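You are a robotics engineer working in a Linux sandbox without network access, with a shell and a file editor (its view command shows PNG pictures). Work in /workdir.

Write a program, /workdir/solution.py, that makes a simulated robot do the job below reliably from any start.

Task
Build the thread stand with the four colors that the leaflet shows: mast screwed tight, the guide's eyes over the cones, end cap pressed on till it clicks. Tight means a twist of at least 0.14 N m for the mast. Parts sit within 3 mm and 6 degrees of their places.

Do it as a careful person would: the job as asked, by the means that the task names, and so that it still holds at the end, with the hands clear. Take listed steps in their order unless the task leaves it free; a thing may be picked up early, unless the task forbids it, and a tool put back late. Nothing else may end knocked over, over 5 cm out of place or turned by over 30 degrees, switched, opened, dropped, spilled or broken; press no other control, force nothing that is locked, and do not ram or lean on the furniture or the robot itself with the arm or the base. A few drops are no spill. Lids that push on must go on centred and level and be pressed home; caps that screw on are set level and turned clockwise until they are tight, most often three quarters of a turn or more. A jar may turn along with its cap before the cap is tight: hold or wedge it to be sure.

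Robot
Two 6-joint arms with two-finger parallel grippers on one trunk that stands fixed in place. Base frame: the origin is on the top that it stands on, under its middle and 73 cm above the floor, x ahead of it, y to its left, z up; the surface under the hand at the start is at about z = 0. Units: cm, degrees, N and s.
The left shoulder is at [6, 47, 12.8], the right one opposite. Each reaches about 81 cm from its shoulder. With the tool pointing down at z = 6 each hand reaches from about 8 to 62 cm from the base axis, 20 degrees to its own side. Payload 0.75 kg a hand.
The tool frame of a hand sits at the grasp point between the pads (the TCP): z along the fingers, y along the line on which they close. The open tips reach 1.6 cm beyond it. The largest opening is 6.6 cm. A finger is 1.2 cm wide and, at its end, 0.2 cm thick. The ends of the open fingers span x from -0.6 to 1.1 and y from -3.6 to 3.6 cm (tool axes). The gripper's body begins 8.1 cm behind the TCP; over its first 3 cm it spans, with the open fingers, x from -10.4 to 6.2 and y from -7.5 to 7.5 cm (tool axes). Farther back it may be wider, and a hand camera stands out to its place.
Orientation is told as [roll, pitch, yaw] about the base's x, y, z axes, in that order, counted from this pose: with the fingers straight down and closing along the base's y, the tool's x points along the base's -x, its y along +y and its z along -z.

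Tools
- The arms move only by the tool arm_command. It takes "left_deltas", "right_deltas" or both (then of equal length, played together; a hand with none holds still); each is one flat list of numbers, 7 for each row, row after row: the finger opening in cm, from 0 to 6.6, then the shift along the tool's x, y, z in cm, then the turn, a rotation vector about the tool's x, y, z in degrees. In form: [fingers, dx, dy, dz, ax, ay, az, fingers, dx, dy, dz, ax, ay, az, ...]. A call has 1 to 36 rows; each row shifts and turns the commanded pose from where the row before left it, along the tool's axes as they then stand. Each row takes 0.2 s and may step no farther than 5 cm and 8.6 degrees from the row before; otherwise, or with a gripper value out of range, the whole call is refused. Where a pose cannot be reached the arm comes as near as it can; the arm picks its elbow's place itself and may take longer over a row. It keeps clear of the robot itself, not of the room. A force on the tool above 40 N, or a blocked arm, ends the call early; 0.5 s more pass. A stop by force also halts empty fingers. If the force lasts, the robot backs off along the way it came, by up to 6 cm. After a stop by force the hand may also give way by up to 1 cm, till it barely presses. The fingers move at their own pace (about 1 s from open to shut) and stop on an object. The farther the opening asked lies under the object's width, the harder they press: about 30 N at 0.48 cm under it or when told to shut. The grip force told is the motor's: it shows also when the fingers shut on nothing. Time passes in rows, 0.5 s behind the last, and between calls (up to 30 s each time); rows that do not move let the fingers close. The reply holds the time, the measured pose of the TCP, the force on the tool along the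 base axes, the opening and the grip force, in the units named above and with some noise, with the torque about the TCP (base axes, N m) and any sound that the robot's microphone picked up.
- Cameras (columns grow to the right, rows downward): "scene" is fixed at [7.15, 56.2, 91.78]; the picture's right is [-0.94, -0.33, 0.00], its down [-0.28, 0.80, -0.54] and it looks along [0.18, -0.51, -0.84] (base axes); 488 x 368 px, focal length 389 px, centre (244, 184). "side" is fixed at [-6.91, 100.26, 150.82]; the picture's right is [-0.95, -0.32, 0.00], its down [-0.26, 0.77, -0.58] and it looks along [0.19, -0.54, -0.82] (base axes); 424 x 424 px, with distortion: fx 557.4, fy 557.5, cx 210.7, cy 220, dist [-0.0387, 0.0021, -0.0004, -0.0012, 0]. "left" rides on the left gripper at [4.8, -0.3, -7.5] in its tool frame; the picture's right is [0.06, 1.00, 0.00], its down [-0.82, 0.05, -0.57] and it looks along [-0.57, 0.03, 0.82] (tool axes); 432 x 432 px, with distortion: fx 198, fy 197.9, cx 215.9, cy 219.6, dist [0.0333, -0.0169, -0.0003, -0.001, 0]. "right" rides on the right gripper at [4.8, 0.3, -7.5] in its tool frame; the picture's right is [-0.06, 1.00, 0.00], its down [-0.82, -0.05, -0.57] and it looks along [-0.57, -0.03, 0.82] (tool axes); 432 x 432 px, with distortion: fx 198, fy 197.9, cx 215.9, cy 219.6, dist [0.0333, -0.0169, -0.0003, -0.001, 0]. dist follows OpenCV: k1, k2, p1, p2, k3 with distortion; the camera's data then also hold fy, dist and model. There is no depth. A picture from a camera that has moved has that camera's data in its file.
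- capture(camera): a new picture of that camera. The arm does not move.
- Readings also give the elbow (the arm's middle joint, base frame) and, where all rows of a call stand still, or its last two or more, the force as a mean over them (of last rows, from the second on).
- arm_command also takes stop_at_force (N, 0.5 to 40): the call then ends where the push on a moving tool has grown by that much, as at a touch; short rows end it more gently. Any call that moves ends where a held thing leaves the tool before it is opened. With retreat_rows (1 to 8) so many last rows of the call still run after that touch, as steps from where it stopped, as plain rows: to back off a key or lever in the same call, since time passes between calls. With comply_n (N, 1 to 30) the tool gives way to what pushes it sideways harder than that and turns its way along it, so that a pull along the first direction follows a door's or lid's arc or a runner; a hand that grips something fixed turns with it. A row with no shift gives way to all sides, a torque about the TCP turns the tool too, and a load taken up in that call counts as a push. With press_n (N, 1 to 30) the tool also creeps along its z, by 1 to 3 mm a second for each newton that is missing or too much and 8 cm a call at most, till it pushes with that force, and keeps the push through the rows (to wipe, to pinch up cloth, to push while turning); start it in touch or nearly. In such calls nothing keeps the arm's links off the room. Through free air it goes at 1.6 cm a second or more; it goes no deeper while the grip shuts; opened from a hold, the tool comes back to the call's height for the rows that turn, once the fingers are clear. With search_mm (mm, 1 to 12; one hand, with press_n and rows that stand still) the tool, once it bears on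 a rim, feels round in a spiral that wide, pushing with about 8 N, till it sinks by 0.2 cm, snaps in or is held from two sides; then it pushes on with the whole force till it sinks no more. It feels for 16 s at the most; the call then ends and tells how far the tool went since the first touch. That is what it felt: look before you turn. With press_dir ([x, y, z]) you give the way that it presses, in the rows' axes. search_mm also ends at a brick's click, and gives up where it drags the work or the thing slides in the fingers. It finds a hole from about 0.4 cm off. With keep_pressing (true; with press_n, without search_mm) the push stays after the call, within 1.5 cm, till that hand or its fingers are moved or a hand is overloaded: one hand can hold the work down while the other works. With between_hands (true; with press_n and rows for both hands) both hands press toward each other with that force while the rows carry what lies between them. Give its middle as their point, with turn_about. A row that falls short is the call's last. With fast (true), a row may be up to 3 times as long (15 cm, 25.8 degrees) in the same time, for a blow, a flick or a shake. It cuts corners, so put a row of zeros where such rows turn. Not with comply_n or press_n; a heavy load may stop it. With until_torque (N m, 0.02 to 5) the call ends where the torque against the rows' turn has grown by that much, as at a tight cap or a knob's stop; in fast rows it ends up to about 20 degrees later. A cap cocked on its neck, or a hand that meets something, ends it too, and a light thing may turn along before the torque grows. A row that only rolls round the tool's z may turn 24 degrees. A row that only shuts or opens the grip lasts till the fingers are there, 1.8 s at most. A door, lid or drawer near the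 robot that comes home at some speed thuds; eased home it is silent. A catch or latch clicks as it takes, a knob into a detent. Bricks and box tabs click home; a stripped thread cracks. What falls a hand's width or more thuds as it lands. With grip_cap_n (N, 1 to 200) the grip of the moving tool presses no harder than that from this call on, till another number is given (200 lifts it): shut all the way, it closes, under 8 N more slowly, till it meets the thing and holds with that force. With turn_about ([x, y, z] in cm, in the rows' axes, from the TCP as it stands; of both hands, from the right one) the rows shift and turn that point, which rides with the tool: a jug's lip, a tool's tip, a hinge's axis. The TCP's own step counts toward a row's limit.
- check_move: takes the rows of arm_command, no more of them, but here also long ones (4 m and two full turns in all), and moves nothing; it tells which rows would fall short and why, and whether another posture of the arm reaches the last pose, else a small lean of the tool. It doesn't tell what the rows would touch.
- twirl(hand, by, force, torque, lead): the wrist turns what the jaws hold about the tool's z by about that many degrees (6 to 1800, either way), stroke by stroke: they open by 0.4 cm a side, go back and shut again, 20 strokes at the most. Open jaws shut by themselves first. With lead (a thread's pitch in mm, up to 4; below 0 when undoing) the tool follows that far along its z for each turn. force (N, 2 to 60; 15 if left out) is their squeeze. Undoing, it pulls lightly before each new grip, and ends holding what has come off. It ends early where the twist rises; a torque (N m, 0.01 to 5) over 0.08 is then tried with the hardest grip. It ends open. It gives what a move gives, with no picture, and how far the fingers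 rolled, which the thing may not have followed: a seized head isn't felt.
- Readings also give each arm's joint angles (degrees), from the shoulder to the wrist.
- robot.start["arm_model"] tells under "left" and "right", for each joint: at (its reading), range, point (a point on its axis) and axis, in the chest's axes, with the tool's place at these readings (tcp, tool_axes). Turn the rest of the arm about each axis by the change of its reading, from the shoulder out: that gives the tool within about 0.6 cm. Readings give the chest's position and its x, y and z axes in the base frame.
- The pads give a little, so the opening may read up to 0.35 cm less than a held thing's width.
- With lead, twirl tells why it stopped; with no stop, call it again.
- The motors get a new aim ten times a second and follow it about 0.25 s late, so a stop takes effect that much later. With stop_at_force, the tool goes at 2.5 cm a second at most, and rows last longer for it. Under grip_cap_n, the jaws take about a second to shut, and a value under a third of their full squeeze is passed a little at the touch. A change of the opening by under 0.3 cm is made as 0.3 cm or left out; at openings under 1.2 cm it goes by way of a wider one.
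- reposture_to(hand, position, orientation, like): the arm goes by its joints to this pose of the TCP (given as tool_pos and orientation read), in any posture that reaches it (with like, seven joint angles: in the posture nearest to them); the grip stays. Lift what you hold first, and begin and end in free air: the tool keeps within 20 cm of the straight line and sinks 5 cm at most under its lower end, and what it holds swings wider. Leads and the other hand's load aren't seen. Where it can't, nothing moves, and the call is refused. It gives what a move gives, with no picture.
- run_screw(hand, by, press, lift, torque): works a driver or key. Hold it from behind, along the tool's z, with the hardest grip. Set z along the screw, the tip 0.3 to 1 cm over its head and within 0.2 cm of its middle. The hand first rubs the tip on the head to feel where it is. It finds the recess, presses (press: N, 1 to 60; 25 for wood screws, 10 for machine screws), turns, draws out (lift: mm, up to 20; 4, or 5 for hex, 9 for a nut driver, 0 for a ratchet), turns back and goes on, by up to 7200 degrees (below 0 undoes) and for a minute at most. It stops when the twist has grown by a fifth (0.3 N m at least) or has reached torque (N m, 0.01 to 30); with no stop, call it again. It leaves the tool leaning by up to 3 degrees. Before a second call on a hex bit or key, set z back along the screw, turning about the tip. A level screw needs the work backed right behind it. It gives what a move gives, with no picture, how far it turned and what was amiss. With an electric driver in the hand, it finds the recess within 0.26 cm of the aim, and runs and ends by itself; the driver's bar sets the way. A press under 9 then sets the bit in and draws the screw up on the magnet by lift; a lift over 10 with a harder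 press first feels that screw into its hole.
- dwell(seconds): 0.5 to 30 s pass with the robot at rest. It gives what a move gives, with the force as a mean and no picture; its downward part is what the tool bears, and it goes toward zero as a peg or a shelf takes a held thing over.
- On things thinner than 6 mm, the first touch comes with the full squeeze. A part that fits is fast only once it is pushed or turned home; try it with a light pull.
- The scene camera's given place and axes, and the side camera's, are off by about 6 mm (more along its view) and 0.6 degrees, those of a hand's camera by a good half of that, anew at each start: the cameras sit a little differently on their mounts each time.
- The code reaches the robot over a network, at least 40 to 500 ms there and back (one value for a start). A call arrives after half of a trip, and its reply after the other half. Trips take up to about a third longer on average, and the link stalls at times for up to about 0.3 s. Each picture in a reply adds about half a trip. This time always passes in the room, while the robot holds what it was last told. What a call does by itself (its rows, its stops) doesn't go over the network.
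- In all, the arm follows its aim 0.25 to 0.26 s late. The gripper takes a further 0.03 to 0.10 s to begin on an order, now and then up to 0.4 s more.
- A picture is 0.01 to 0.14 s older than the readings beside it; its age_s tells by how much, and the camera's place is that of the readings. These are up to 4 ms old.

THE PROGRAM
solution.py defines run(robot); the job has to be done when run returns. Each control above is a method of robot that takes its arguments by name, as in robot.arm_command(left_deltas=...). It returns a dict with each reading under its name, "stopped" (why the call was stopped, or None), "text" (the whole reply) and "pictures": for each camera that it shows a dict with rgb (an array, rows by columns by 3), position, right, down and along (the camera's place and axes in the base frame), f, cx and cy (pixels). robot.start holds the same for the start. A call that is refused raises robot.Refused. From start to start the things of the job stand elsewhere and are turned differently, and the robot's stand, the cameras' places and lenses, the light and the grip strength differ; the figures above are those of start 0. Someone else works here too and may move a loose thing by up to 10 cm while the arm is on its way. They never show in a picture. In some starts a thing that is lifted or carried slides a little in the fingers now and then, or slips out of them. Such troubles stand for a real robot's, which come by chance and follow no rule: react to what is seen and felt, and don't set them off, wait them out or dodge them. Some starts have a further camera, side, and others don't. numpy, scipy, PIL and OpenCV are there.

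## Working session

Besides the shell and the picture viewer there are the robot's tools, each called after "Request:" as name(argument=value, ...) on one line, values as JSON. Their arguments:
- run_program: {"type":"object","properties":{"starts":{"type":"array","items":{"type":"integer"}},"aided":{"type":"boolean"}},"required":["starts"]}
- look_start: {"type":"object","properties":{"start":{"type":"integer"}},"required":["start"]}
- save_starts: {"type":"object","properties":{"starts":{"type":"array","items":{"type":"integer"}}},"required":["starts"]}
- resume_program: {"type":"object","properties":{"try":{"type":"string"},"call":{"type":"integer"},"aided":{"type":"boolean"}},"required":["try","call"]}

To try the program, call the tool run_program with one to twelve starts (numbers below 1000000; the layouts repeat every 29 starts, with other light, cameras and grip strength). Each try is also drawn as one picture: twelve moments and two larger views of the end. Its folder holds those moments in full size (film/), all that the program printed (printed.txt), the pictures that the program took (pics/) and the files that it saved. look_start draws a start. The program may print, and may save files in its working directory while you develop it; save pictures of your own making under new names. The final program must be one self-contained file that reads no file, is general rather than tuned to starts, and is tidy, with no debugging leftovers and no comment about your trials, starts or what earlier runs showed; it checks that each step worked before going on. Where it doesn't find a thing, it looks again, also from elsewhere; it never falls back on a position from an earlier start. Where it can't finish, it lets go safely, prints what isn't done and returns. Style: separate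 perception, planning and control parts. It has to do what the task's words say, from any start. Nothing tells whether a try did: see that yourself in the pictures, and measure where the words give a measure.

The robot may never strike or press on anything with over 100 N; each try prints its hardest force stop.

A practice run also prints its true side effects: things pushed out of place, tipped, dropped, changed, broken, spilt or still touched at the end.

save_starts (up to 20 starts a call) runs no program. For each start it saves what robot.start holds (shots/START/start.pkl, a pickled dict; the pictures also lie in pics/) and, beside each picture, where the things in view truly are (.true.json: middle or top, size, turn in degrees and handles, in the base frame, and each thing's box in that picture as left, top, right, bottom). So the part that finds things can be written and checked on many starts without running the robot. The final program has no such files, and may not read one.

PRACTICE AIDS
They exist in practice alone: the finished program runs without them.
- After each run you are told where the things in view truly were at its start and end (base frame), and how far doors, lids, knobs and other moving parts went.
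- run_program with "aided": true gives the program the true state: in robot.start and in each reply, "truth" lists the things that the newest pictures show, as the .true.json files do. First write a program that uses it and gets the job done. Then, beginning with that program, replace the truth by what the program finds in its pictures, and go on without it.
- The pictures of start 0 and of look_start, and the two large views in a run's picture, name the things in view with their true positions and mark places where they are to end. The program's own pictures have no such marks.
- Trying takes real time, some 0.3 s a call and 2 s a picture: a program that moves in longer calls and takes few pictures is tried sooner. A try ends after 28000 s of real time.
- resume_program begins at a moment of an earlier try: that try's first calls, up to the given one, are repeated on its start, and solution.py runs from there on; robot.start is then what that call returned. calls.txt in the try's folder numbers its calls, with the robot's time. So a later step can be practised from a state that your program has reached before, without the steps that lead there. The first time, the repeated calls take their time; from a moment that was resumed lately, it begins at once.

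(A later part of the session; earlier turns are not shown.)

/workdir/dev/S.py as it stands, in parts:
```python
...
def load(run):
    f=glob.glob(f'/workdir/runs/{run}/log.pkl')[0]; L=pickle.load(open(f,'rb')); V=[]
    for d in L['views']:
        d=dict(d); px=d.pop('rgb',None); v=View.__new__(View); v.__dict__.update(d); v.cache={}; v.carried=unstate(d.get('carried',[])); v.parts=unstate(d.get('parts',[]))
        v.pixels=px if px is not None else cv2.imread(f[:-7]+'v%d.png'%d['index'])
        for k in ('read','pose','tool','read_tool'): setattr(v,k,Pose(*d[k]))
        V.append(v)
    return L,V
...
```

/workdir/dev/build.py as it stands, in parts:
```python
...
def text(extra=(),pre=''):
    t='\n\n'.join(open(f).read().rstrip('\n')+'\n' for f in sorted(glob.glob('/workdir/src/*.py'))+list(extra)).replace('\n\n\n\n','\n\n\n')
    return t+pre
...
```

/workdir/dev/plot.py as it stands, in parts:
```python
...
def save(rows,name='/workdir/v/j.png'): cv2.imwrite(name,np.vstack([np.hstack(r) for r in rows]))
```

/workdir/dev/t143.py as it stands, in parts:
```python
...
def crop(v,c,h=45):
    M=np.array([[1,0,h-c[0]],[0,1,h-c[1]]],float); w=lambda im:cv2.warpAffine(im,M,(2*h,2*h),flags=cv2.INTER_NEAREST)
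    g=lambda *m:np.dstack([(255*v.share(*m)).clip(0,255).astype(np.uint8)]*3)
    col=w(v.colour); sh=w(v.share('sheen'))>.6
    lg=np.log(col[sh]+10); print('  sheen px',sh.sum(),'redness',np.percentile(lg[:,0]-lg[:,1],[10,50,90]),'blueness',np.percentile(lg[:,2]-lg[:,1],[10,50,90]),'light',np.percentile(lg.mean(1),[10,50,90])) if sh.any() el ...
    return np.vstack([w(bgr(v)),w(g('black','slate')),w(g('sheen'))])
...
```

View /workdir/v/a195.png

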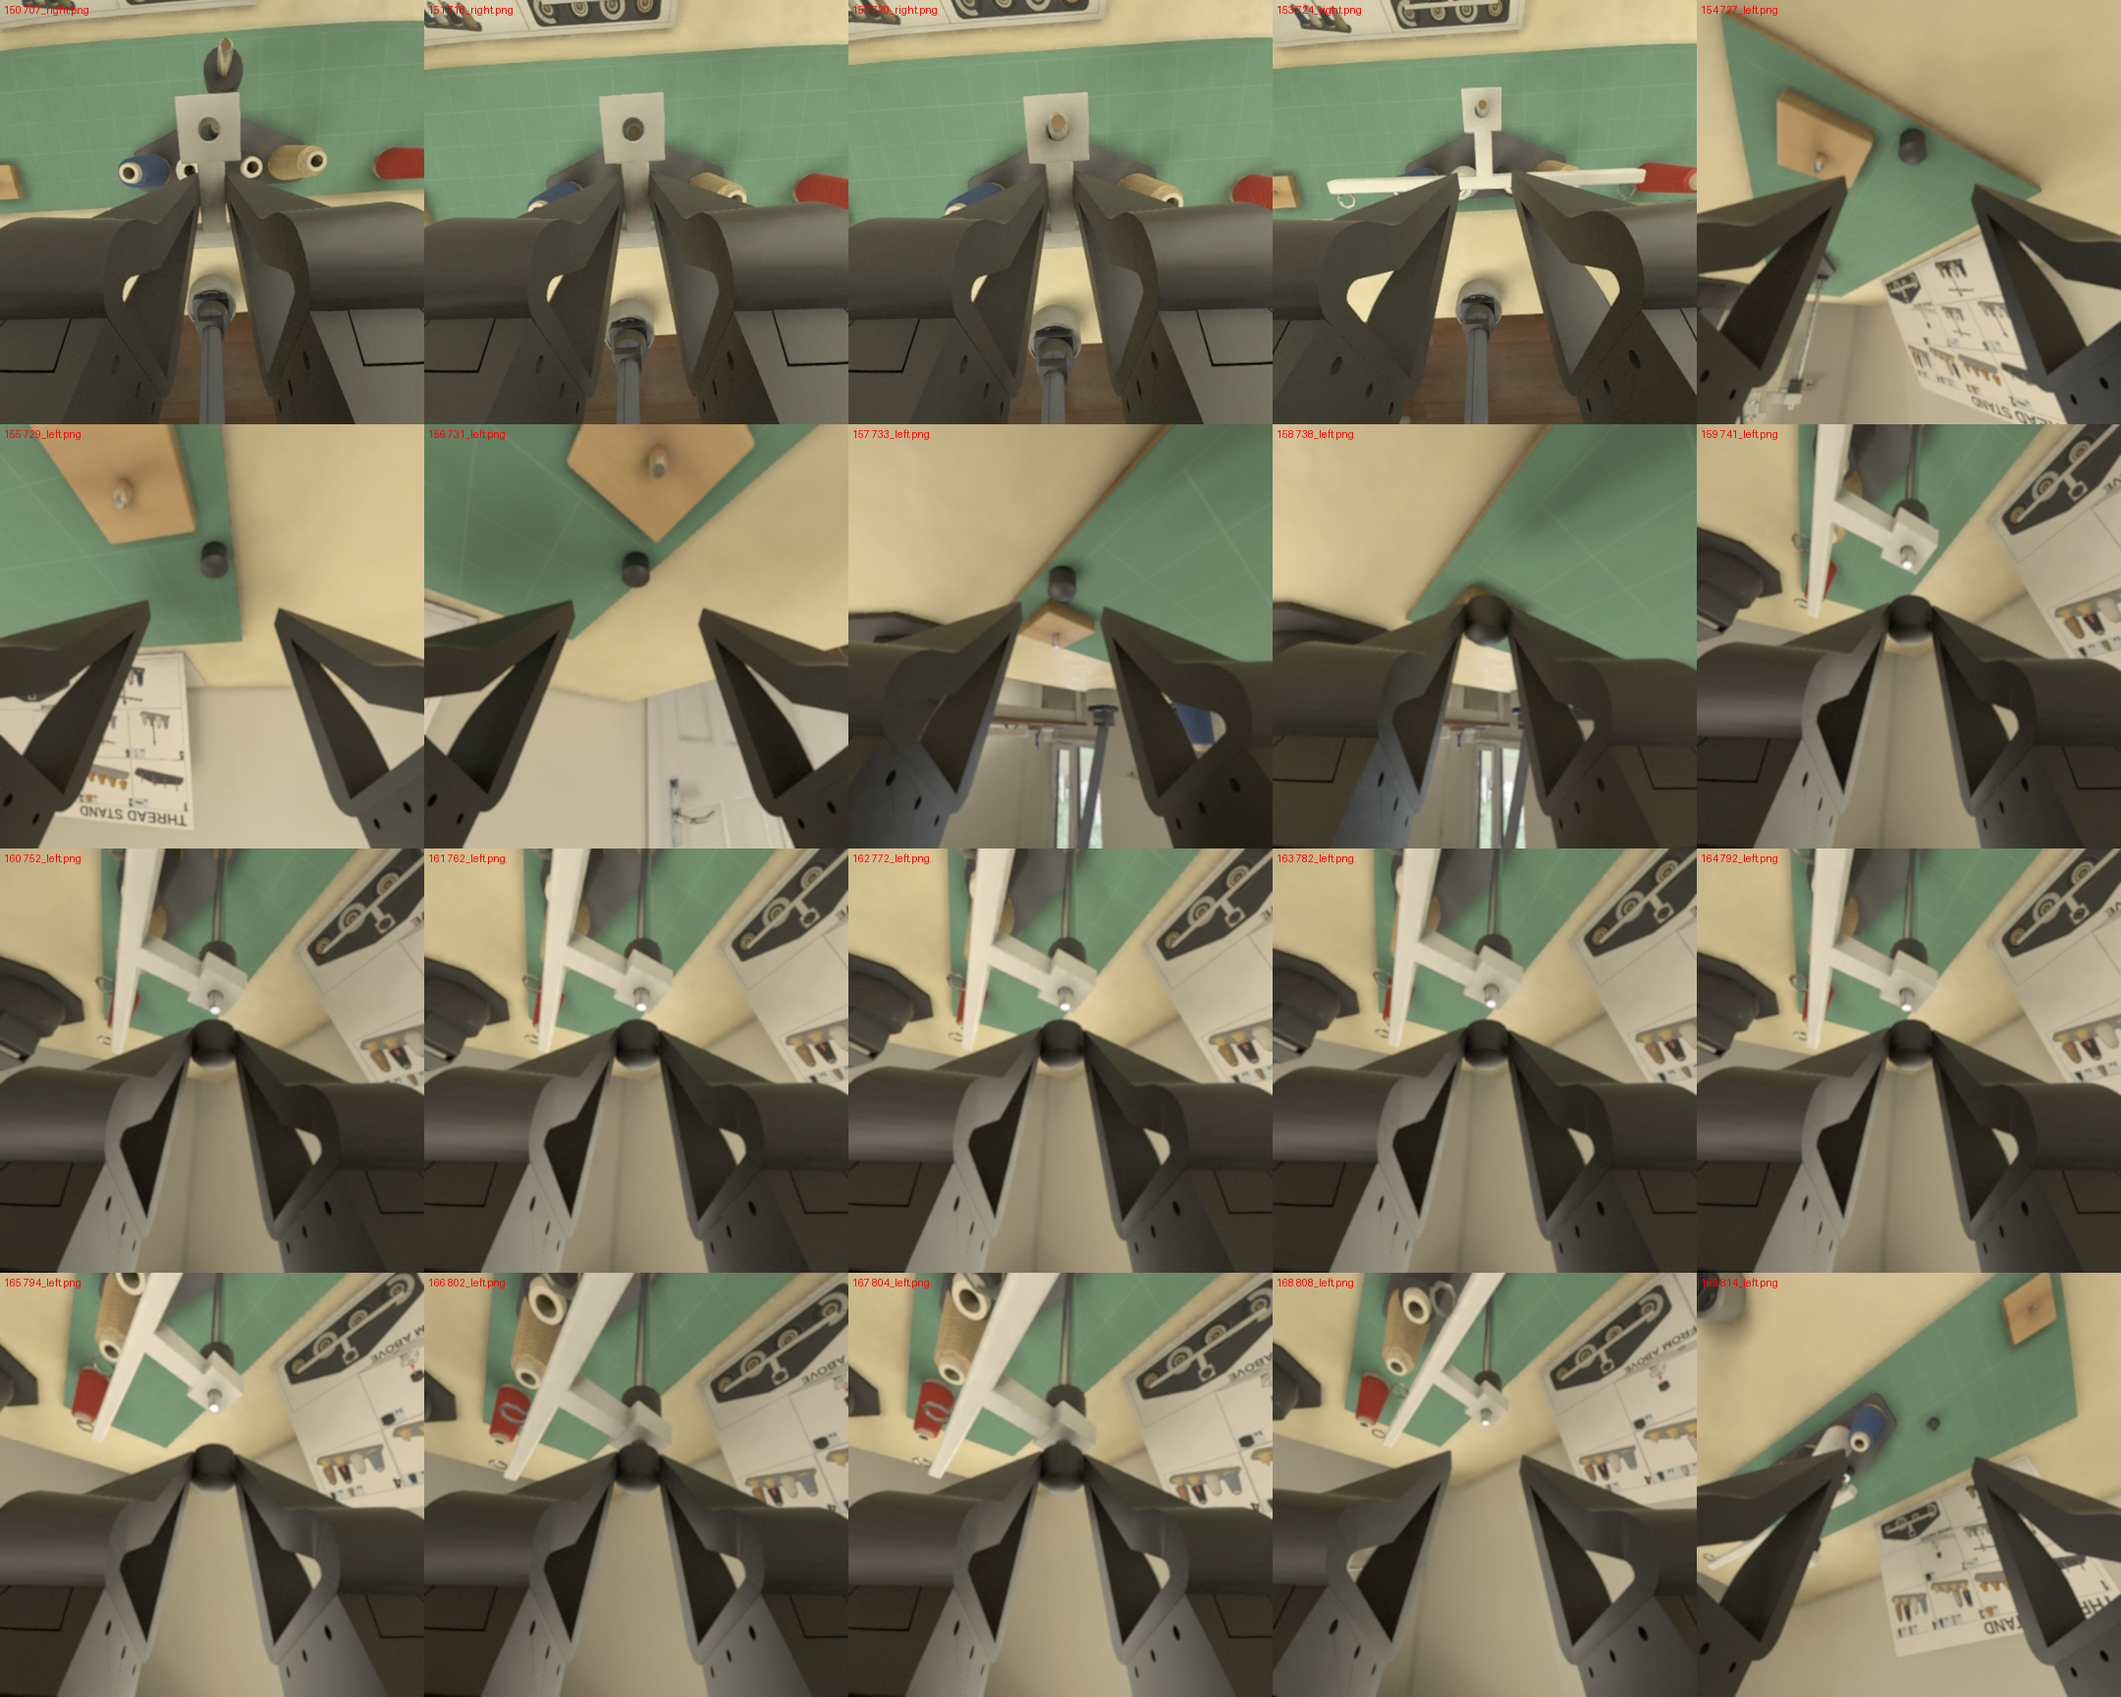

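View /workdir/v/b195.png

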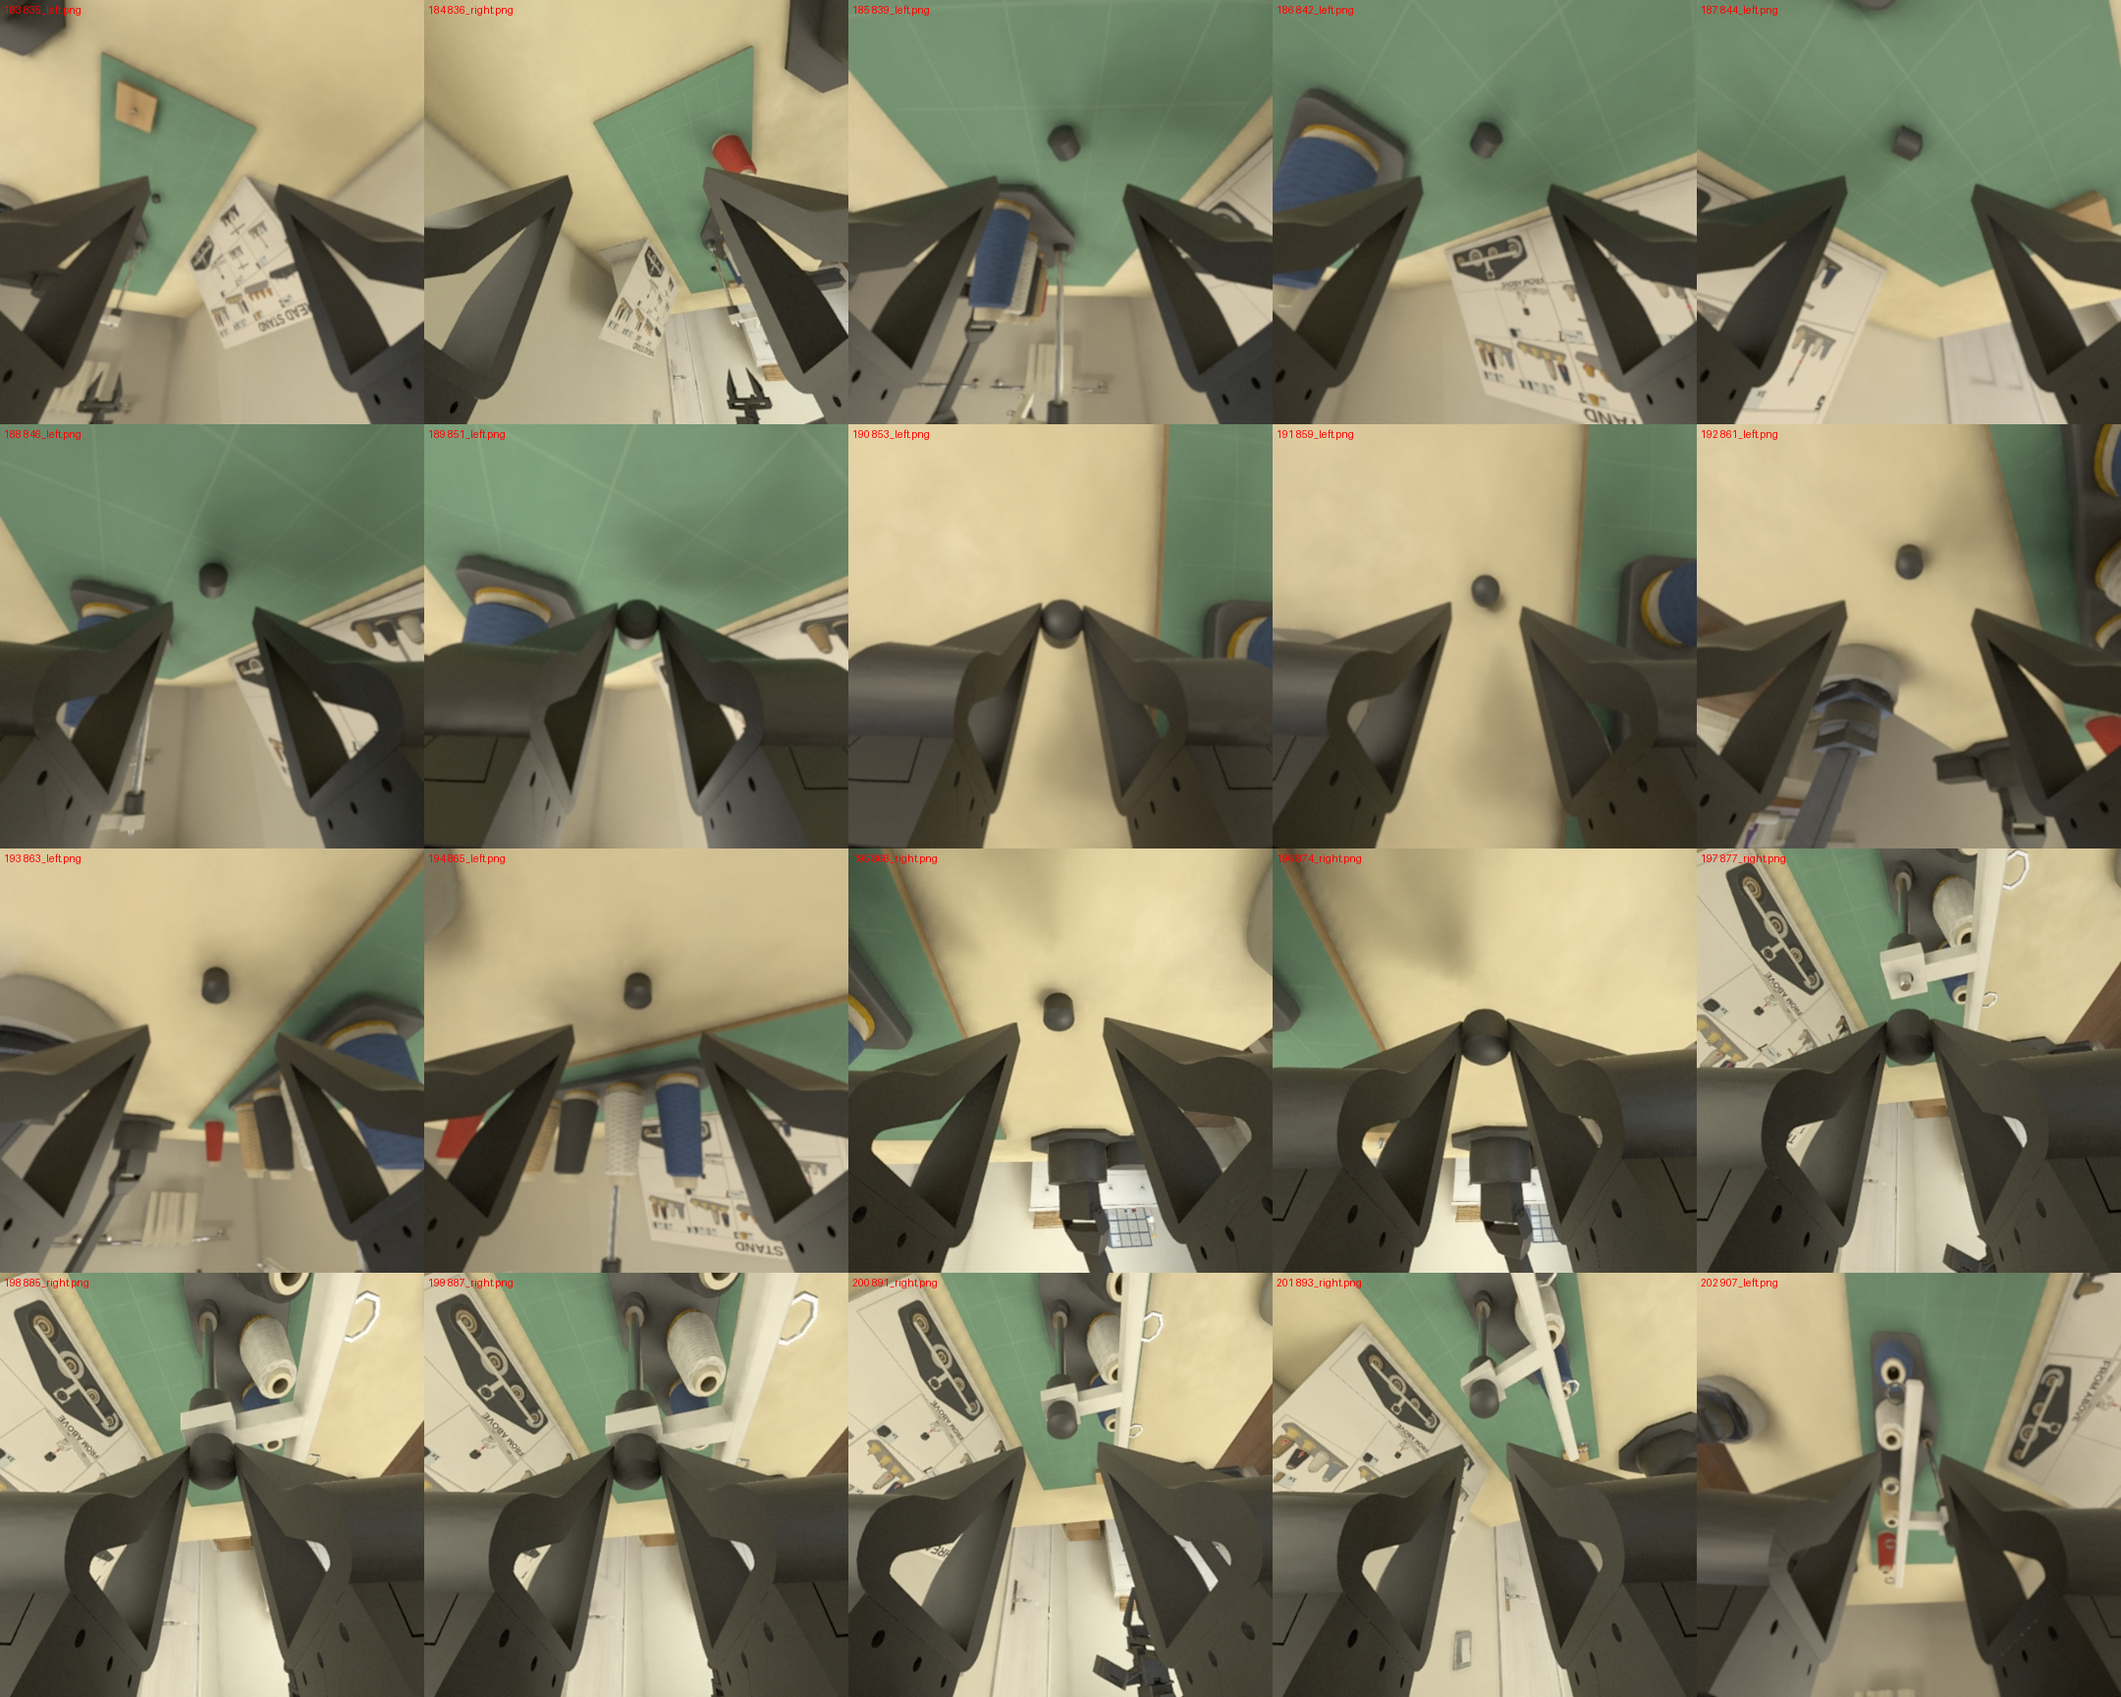

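```bash
cd /workdir && sed -n 2183,2520p solution.py
```

```text
            if arm.load and self.space(arm).gap(arm.q) < 1:
                poses = [arm.pose.raised(height) for height in np.arange(0, HANDLING[arm.load.shape].entry + 3, 0.5)]
                self.slide(arm, [pose for pose in poses if arm.solve(pose) is not None][-1], speed=1.2, free=False)
            elif not arm.load and self.space(arm).gap(arm.q) < 2.5:
                self.back_off(arm)
            arm.resume()


# ======================================================================================
# Control: the assembly
# ======================================================================================
TIGHT = 0.27  # N m as read at the wrist, with its friction; the mast needs 0.14
FIRMEST_PUSH = 33.0  # N
FEELING_STEP = 0.22
ALIGNED = 1.6  # degrees between the guide's bar and the row of cones


def has_slid(before, after):
    """Whether two poses of a held part differ by more than their measuring does."""
    change = before.inverse() @ after
    return abs(change.p[2]) > 0.4 or change.tilt > 5


class Assembler(Worker):
    """Fits the parts to the base."""

    def __init__(self, robot):
        super().__init__(robot)
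        self.failed_picks = set()

    def aim(self, arm, step):
        """Looks at the load and at what it goes onto: its pose on the seat, as this arm reckons places.
        A mast that is screwed on moves with the base."""
        room, hover, view = self.room, arm.pose, self.look(arm)
        base, support, with_base = room.one(BASE), room.one(step.support), False
        for turn, shift in enumerate(peeks(self.space(arm), view, support)):
            if turn or shift.any():
                self.slide(arm, hover, hover.shifted(shift))
                view = self.look(arm)
            if support is not base:
                with_base |= room.refit(base, [view]) and support.screwed
            if room.refit(support, [view]):
                break
        else:
            if not with_base:
                raise Trouble(f"the {step.support.name} is not where it was")
        seat = Pose(support.pose(step.on_support), base.pose.R)
        seat, held = arm.pose @ view.tool.inverse() @ seat, arm.pose @ arm.load.pose
        return Pose(seat.p, swing(held.axis, seat.axis) @ held.R) if step.shape.spins else seat

    def feel(self, arm, foot, top, up, play):
        """Lowers the tool in small steps, keeping its point `foot` centred, past the pose `top` at which that
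        meets a pin. Returns whether it went on, and how far off centre it was when it last went freely."""
        q = arm.solve(top)
        if q is None:
            raise Trouble("the pin is out of reach")
        down = arm.steer(q, foot) @ -up
        self.hands.follow({arm: np.array([arm.q, q - HOVER * down, q - 1.0 * down])}, 1.0)
        lag, pauses, offset, miss = 0.0, 5, np.zeros(3), arm.pose(foot) - top(foot)
        while lag < (0.25 if miss @ up < 0.12 else 0.7) and miss @ up > -0.5 and arm.force @ up < 20:
            height, side = miss @ up, miss - up * (miss @ up)
            if lag < 0.1 or height > 0.12:
                offset = side
            pause = pauses > 0 and np.linalg.norm(side) > 0.65 * play and 0.02 < height < 0.4
            pauses, step = pauses - pause, 0.0 if pause else FEELING_STEP
            self.hands.nudge(arm, -side - up * step, foot)
            miss = arm.pose(foot) - top(foot)
            sunk = height - miss @ up
            lag = 0.0 if sunk > 0.6 * FEELING_STEP else max(0.0, lag + 0.73 * step - sunk)
        return miss @ up <= -0.5, offset

    def still_held(self, arm, pose):
        """Looks whether the load is at this pose in the fingers."""
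        self.look(arm)
        return not (arm.load.doubted or has_slid(pose, arm.load.pose))

    def lower(self, arm, seat):
        """Takes a load that has gone onto its pin down to its seat; tells whether it got there.
        The mast is pushed on a little: beside its stud, it would sink farther."""
        before, is_mast = arm.load.pose, arm.load.shape is MAST
        if not self.still_held(arm, before):
            return False
        side = seat.local(arm.pose(before.p))[:2]
        self.slide(arm, seat @ Pose((*side, -0.3)) @ before.inverse(), speed=0.9, free=False)
        for _ in range(2 * is_mast):
            self.slide(arm, arm.pose.shifted(-0.4 * seat.axis), speed=0.9, free=False)
        height = seat.local(arm.pose(before.p))[2]
        return (abs(height) < 0.45 if is_mast else height < 0.8) and self.still_held(arm, before)

    def start_thread(self, arm):
        """Turns the mast that has just been set on its stud, so that the thread holds it upright."""
        mast = arm.pose @ arm.load.pose
        tools = strokes(Space(self.room, arm, arm.opening), mast.shifted(-0.15 * mast.axis), arm.load.pose.inverse())[0]
        if len(tools) > 1:
            path = np.array([arm.solve(tool) for tool in tools[:17]])
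            self.hands.follow({arm: path}, 3.0, free=False, until_torque=0.1)

    def ease(self, arm, seat):
        """Readies a lowered load for letting go; tells whether it is still on its pin."""
        is_mast = arm.load.shape is MAST
        if is_mast:
            self.start_thread(arm)
        self.hands.relax(arm, low=is_mast)
        return not is_mast or seat.local(arm.pose(arm.load.pose.p))[2] < 0.7 * HANDLING[MAST].entry

    def insert(self, arm, step, tool):
        """Puts the load on its seat, feeling round for the pin if it misses, unless it slides in the fingers."""
        handling, up, planned = step.handling, self.room.one(BASE).pose.axis, arm.load.pose
        hover = tool.shifted(up * (handling.entry + HOVER))
        self.travel(arm, self.space(arm).drawn_in(hover.shifted(up * HOVER), (0, 0.6, 1.2, 1.8)) or hover)
        search, self.hands.heard = Search(handling.play), ""
        for _ in range(20):
            seat, aimed = self.aim(arm, step), search.likeliest()
            if arm.load.doubted or has_slid(planned, arm.load.pose):
                return
            top = (seat @ arm.load.pose.inverse()).shifted(aimed + up * handling.entry)
            on, offset = self.feel(arm, arm.load.pose.p, top, up, handling.play)
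            if on and self.lower(arm, seat) and self.ease(arm, seat):
                break
            search.missed(aimed + offset)
            self.slide(arm, arm.pose.shifted(up * (HOVER + (top.p - arm.pose.p) @ up)), speed=1.0)
        else:
            raise Trouble(f"the {step.shape.name} does not go onto its pin")
        base = self.room.one(BASE)
        view = self.release(arm, Pose(self.room.one(step.support).pose(step.on_support), seat.R))
        self.room.refit(base, [view])

    def seated(self, step):
        """Whether the step's part is on its seat; from then on it moves with the base."""
        base = self.room.one(BASE).pose
        for part in self.room.all(step.shape):
            if step.accepts(base, part.pose):
                part.seat = base.inverse() @ part.pose
                return True
        return False

    def fetch(self, step):
        """Picks up a part for a step, in the best hold to which an arm finds a way and that hasn't just failed."""
        if step.shape is CAP:
            self.inspect(self.room.one(CAP))
        planner = Planner(self.room, self.arms, step)
        barred, self.failed_picks = self.failed_picks, set()
        while True:
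            part, arm, hold, tool = planner.grasp(barred)
            try:
                return self.pick(part, arm, hold, tool, planner.lift(part.pose))
            except Blocked:
                barred.add((part, arm, hold))
            except Trouble:
                self.failed_picks = barred | {(part, arm, hold)}
                raise

    def fit(self, step):
        """Brings a part to its seat, from wherever it lies or is held."""
        for _ in range(8):
            if self.seated(step):
                return
            if not any(arm.load for arm in self.arms):
                self.fetch(step)
            for arm in [arm for arm in self.arms if arm.load]:
                self.park(self.hands.other(arm))
                planner, hold = Planner(self.room, self.arms, step), held(arm.load, arm.width)
                tool, final = (planner.aside(arm, hold), False) if arm.load.doubted else planner.destination(arm, hold)
                if final:
                    self.insert(arm, step, tool)
                else:
                    self.put_down(arm, tool)
        raise Trouble(f"the {step.shape.name} does not sit right")

    def straddle(self, mast):
        """Brings open fingers round the mast's collar. Returns the arm, its hold and the tool poses of a stroke."""
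        room, base = self.room, self.room.one(BASE)
        arm, hold = screwing_plan(room, self.arms, mast)
        self.park(self.hands.other(arm))
        arm.grip, space = hold.wide, Space(room, arm, hold.wide, ignore=mast)
        tools = stroke(space, mast.pose, hold.pose)
        self.travel(arm, space.backed(tools[len(tools) // 2]))
        view = self.look(arm)
        if not (room.refit(base, [view]) and room.refit(mast, [view])):
            raise Trouble("the mast is not where it was")
        tools = stroke(space, arm.pose @ view.tool.inverse() @ thread_axis(base.pose, mast.pose), hold.pose)
        if len(tools) < 3:
            raise Trouble("the mast is out of reach")
        self.slide(arm, tools[len(tools) // 2])
        return arm, hold, tools

    def tighten(self, arm, path):
        """Turns on in small steps with the hardest grip; tells whether the mast got tight.
        It gives up if the collar starts to roll out of the fingers."""
        twists, width = [], arm.opening
        for q in joint_steps(path, 2)[1:]:
            self.hands.send({arm: arm.rows([q]) + arm.still(2)})
            twists.append(-arm.torque @ arm.pose.axis)
            if arm.opening < width - 0.12 or len(twists) >= 8 and max(twists[-3:]) < 0.1:
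                break
            if twists[-1] >= TIGHT or sum(twist > 0.7 * TIGHT for twist in twists) >= 4:
                return True
        return False

    def turn_mast(self, arm, hold, tools, firmly):
        """One stroke. Returns whether the mast resisted it, and how far the closing fingers were drawn aside."""
        hands, path = self.hands, np.array([arm.solve(tool) for tool in tools])
        hands.follow({arm: np.vstack([arm.q, path[joint_distance(path, arm.q).argmin()::-1]])}, 4.2)
        self.settle(arm, tools[0], 0.12)
        hands.set_grip(arm, 0, grip_cap_n=200 if firmly else 12)
        if abs(arm.opening - hold.width) > 0.7:
            raise Trouble("the fingers did not close on the mast as they should")
        drawn, path = abs(tools[0].local(arm.pose.p)[1]), path - path[0] + arm.q
        resisted = self.tighten(arm, path) if firmly else hands.follow({arm: path}, 4.2, free=False, until_torque=0.06)
        hands.relax(arm)
        hands.set_grip(arm, hold.wide, grip_cap_n=200)
        arm.resume()
        return resisted, drawn

    def screw(self):
        """Turns the mast home stroke by stroke with a light grip, then tight with a hard one.
        If the fingers find it off their middle, the base has crept, and the hand takes aim again."""
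        room, mast, base = self.room, self.room.one(MAST), self.room.one(BASE)
        arm, hold, tools = self.straddle(mast)
        snug = False
        for _ in range(40):
            resisted, drawn = self.turn_mast(arm, hold, tools, firmly=snug)
            mast.screwed, snug = snug and resisted, resisted
            if mast.screwed:
                break
            if drawn > 0.22:
                self.back_off(arm)
                arm, hold, tools = self.straddle(mast)
        self.back_off(arm)
        room.place(mast, base.pose @ Pose(BOSS + UP * MAST_SEATED))
        view = self.look(arm)
        if not (room.refit(base, [view]) and mast.screwed):
            raise Trouble("the mast does not get tight")
        room.refit(mast, [view])

    def clicked(self):
        return "snap" in self.hands.heard or "click" in self.hands.heard

    def press_cap(self):
        """Presses on the cap's dome with the shut finger tips, harder and harder, till it clicks."""
        room, hands = self.room, self.hands
        cap, up = room.one(CAP), room.one(BASE).pose.axis
        arm, hold = touching_plan(room, self.arms, cap, DOME_HOLDS)
        self.park(hands.other(arm))
        arm.grip, tool, before = hold.wide, cap.pose @ hold.pose, cap.middle
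        self.travel(arm, self.space(arm).backed(tool))
        view = self.look(arm)
        if not room.refit(cap, [view]):
            raise Trouble("the end cap is not where it was")
        tool = arm.pose @ view.tool.inverse() @ tool.shifted(cap.middle - before + 0.2 * up)
        hands.set_grip(arm, 0)
        self.feel(arm, hold.pose.local(UP * CAP_HEIGHT), tool, up, 0.3)
        q = arm.q
        for force in range(6, 49, 3):
            if not self.clicked() and arm.force @ up < FIRMEST_PUSH:
                hands.send({arm: arm.rows([q + arm.bend(q, -force * up)]) + arm.still(2)})
        hands.relax(arm)
        self.back_off(arm)
        if not self.clicked():
            raise Trouble("the end cap does not click")

    def align_guide(self):
        """Checks that the guide's eyes are over the cones. If not, the fingers shut where its bar should be."""
        room, hands = self.room, self.hands
        guide, base = room.one(GUIDE), room.one(BASE)
        arm, hold = touching_plan(room, self.arms, guide, BAR_HOLDS)
        self.park(hands.other(arm))
        arm.grip = hold.wide
        self.travel(arm, self.space(arm).backed(guide.pose @ hold.pose))
        for tolerance in (ALIGNED, ALIGNED, ALIGNED, 2 * ALIGNED):
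            view = self.look(arm)
            room.refit(base, [view])
            if not room.refit(guide, [view]):
                raise Trouble("the thread guide is not where it was")
            if abs(guide.seat.yaw) < tolerance:
                return
            tool = arm.pose @ view.tool.inverse() @ guide.pose @ flat_pose(0, 0, 0, -guide.seat.yaw) @ hold.pose
            self.slide(arm, tool)
            self.settle(arm, tool, 0.1)
            hands.set_grip(arm, 0, grip_cap_n=8)
            hands.set_grip(arm, hold.wide, grip_cap_n=200)
            self.back_off(arm)
        raise Trouble("the guide's eyes are not over the cones")

    def do(self, step):
        self.fit(step)
        if step.shape is MAST:
            self.screw()
        elif step.shape is CAP:
            if not self.clicked():
                self.press_cap()
            self.align_guide()

    def read_leaflet(self):
        """Surveys the table until all parts are found and the leaflet's colours are plain."""
        views = self.first_survey()
        for turn in range(1, 5):
            leaflets = self.room.all(LEAFLET)
            colours = read_colours(views, leaflets[0].pose, self.room.parts) if leaflets else None
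            if colours and (turn > 2 or all(len(self.room.all(shape)) >= count for shape, count in INVENTORY.items())):
                return colours
            views = views + self.survey(turn)
        raise Trouble("the leaflet can't be read")

    def persist(self, step, troubles):
        """Does a step; after trouble it looks over the table and takes the step up from what it sees."""
        for attempt in range(6):
            try:
                if attempt:
                    self.recover()
                    self.survey(attempt - 1, step)
                return self.do(step)
            except troubles as trouble:
                print(f"{step.shape.name}: {trouble}")
        raise Trouble(f"gave up on the {step.shape.name}")

    def clear_hands(self, step):
        """Sets down what is still held for a step, and parks both arms."""
        self.recover()
        for arm in [arm for arm in self.arms if arm.load]:
            self.put_down(arm, Planner(self.room, self.arms, step).aside(arm, held(arm.load, arm.width)))
        for arm in sorted(self.arms, key=lambda arm: abs(arm.pose.p[1])):
            self.park(arm)


def run(robot):
    assembler, troubles = Assembler(robot), (Trouble, robot.Refused)
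    steps = None
    try:
        colours = assembler.read_leaflet()
        print("The leaflet shows:", ", ".join(colours))
        steps = assembly_steps(colours)
        while steps:
            assembler.persist(steps[0], troubles)
            steps.pop(0)
        print("The thread stand is built.")
    except troubles as trouble:
        left = "the whole stand" if steps is None else ", ".join(step.shape.name for step in steps)
```

```bash
cd /workdir && python3 - <<'E'
from PIL import Image, ImageDraw
import json
names=['741_left','792_left','794_left','802_left','804_left','877_right','885_right','887_right']
W=Image.new('RGB',(4*480,2*480))
for i,n in enumerate(names):
    m=Image.open(f'runs/071_start195/pics/{n}.png').convert('RGB').crop((156,105,276,225)).resize((480,480),Image.LANCZOS).point(lambda v:int(255*(v/255)**.55))
    ImageDraw.Draw(m).text((4,4),n,fill='red'); W.paste(m,(480*(i%4),480*(i//4)))
    j=json.load(open(f'runs/071_start195/pics/{n}.json')); print(n,{k:j[k] for k in ('position','along','right') if k in j})
W.save('v/c195.png')
E
sed -n 660,760p runs/071_start195/calls.txt | tr '\n' ';'
```

```text
741_left {'position': [31.09, 4.77, 35.04], 'along': [0.3657, -0.7987, -0.4778], 'right': [0.9121, 0.4097, 0.0132]}
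792_left {'position': [30.61, 5.54, 33.61], 'along': [0.377, -0.8169, -0.4365], 'right': [0.9132, 0.4065, 0.0279]}
794_left {'position': [28.72, 4.85, 35.2], 'along': [0.5493, -0.7341, -0.3992], 'right': [0.8078, 0.5888, 0.0289]}
802_left {'position': [28.7, 4.61, 31.56], 'along': [0.5443, -0.7306, -0.4123], 'right': [0.8114, 0.5834, 0.0373]}
804_left {'position': [28.6, 4.78, 31.31], 'along': [0.5484, -0.7397, -0.39], 'right': [0.8109, 0.5843, 0.032]}
877_right {'position': [31.85, -10.35, 36.87], 'along': [0.2206, 0.7707, -0.5978], 'right': [-0.9542, 0.2977, 0.0317]}
885_right {'position': [32.04, -9.98, 33.04], 'along': [0.2123, 0.7544, -0.6211], 'right': [-0.957, 0.2891, 0.0241]}
887_right {'position': [32.01, -10.11, 32.44], 'along': [0.2213, 0.7678, -0.6012], 'right': [-0.957, 0.2894, 0.0174]}
660 1028.3 s arm_command;661 1029.2 s arm_command;662 1030.2 s arm_command;663 1031.1 s arm_command;664 1031.3 s capture;665 1035.5 s arm_command;666 1035.7 s capture;667 1039.2 s arm_command;668 1040.6 s arm_command;669 1042.5 s arm_command;670 1042.7 s capture;671 1049.2 s arm_command;672 1052.2 s arm_command;673 1052.4 s capture;674 1055.3 s arm_command;675 1055.5 s capture;676 1058.4 s arm_command;677 1058.6 s capture;678 1066.8 s arm_command;679 1067.0 s capture;680 1068.9 s arm_command;681 1069.8 s arm_command;682 1071.3 s arm_command;683 1073.2 s arm_command;684 1073.4 s capture;685 1079.2 s arm_command;686 1079.4 s capture;687 1082.0 s arm_command;688 1083.1 s arm_command;689 1084.0 s arm_command;690 1084.9 s arm_command;691 1085.9 s arm_command;692 1086.8 s arm_command;693 1087.7 s arm_command;694 1088.6 s arm_command;695 1089.5 s arm_command;696 1091.1 s arm_command;697 1091.3 s capture;698 1093.9 s arm_command;699 1094.8 s arm_command;700 1095.8 s arm_command;701 1096.7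 s arm_command;702 1097.6 s arm_command;703 1098.6 s arm_command;704 1099.5 s arm_command;705 1100.4 s arm_command;706 1102.0 s arm_command;707 1102.2 s capture;708 1104.7 s arm_command;709 1105.8 s arm_command;710 1106.7 s arm_command;711 1107.6 s arm_command;712 1108.5 s arm_command;713 1109.5 s arm_command;714 1110.4 s arm_command;715 1111.3 s arm_command;716 1112.8 s arm_command;717 1113.0 s capture;718 1115.0 s arm_command;719 1115.9 s arm_command;720 1116.8 s arm_command;721 1117.7 s arm_command;722 1118.7 s arm_command;723 1119.6 s arm_command;724 1120.6 s arm_command;725 1121.5 s arm_command;726 1123.0 s arm_command;727 1123.2 s capture;728 1125.2 s arm_command;729 1126.2 s arm_command;730 1127.1 s arm_command;731 1128.1 s arm_command;732 1129.1 s arm_command;733 1130.0 s arm_command;734 1131.0 s arm_command;735 1131.8 s arm_command;736 1133.4 s arm_command;737 1133.6 s capture;738 1135.5 s arm_command;739 1135.7 s capture;740 1137.7 s arm_command;741 1138.6 s arm_command;742 1139.5 s arm_command;743 1140.4 s arm_command;744 1141.6 s arm_command;745 1142.5 s arm_command;746 1142.7 s capture;747 1144.2 s arm_command;748 1144.4 s capture;749 1145.7 s arm_command;750 1147.0 s arm_command;751 1148.9 s arm_command;752 1149.1 s capture;753 1150.2 s arm_command;754 1153.6 s arm_command;755 1155.9 s arm_command;756 1158.3 s arm_command;757 1159.4 s arm_command;758 1159.6 s capture;759 1160.0 s capture;760 1162.6 s arm_command;
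```

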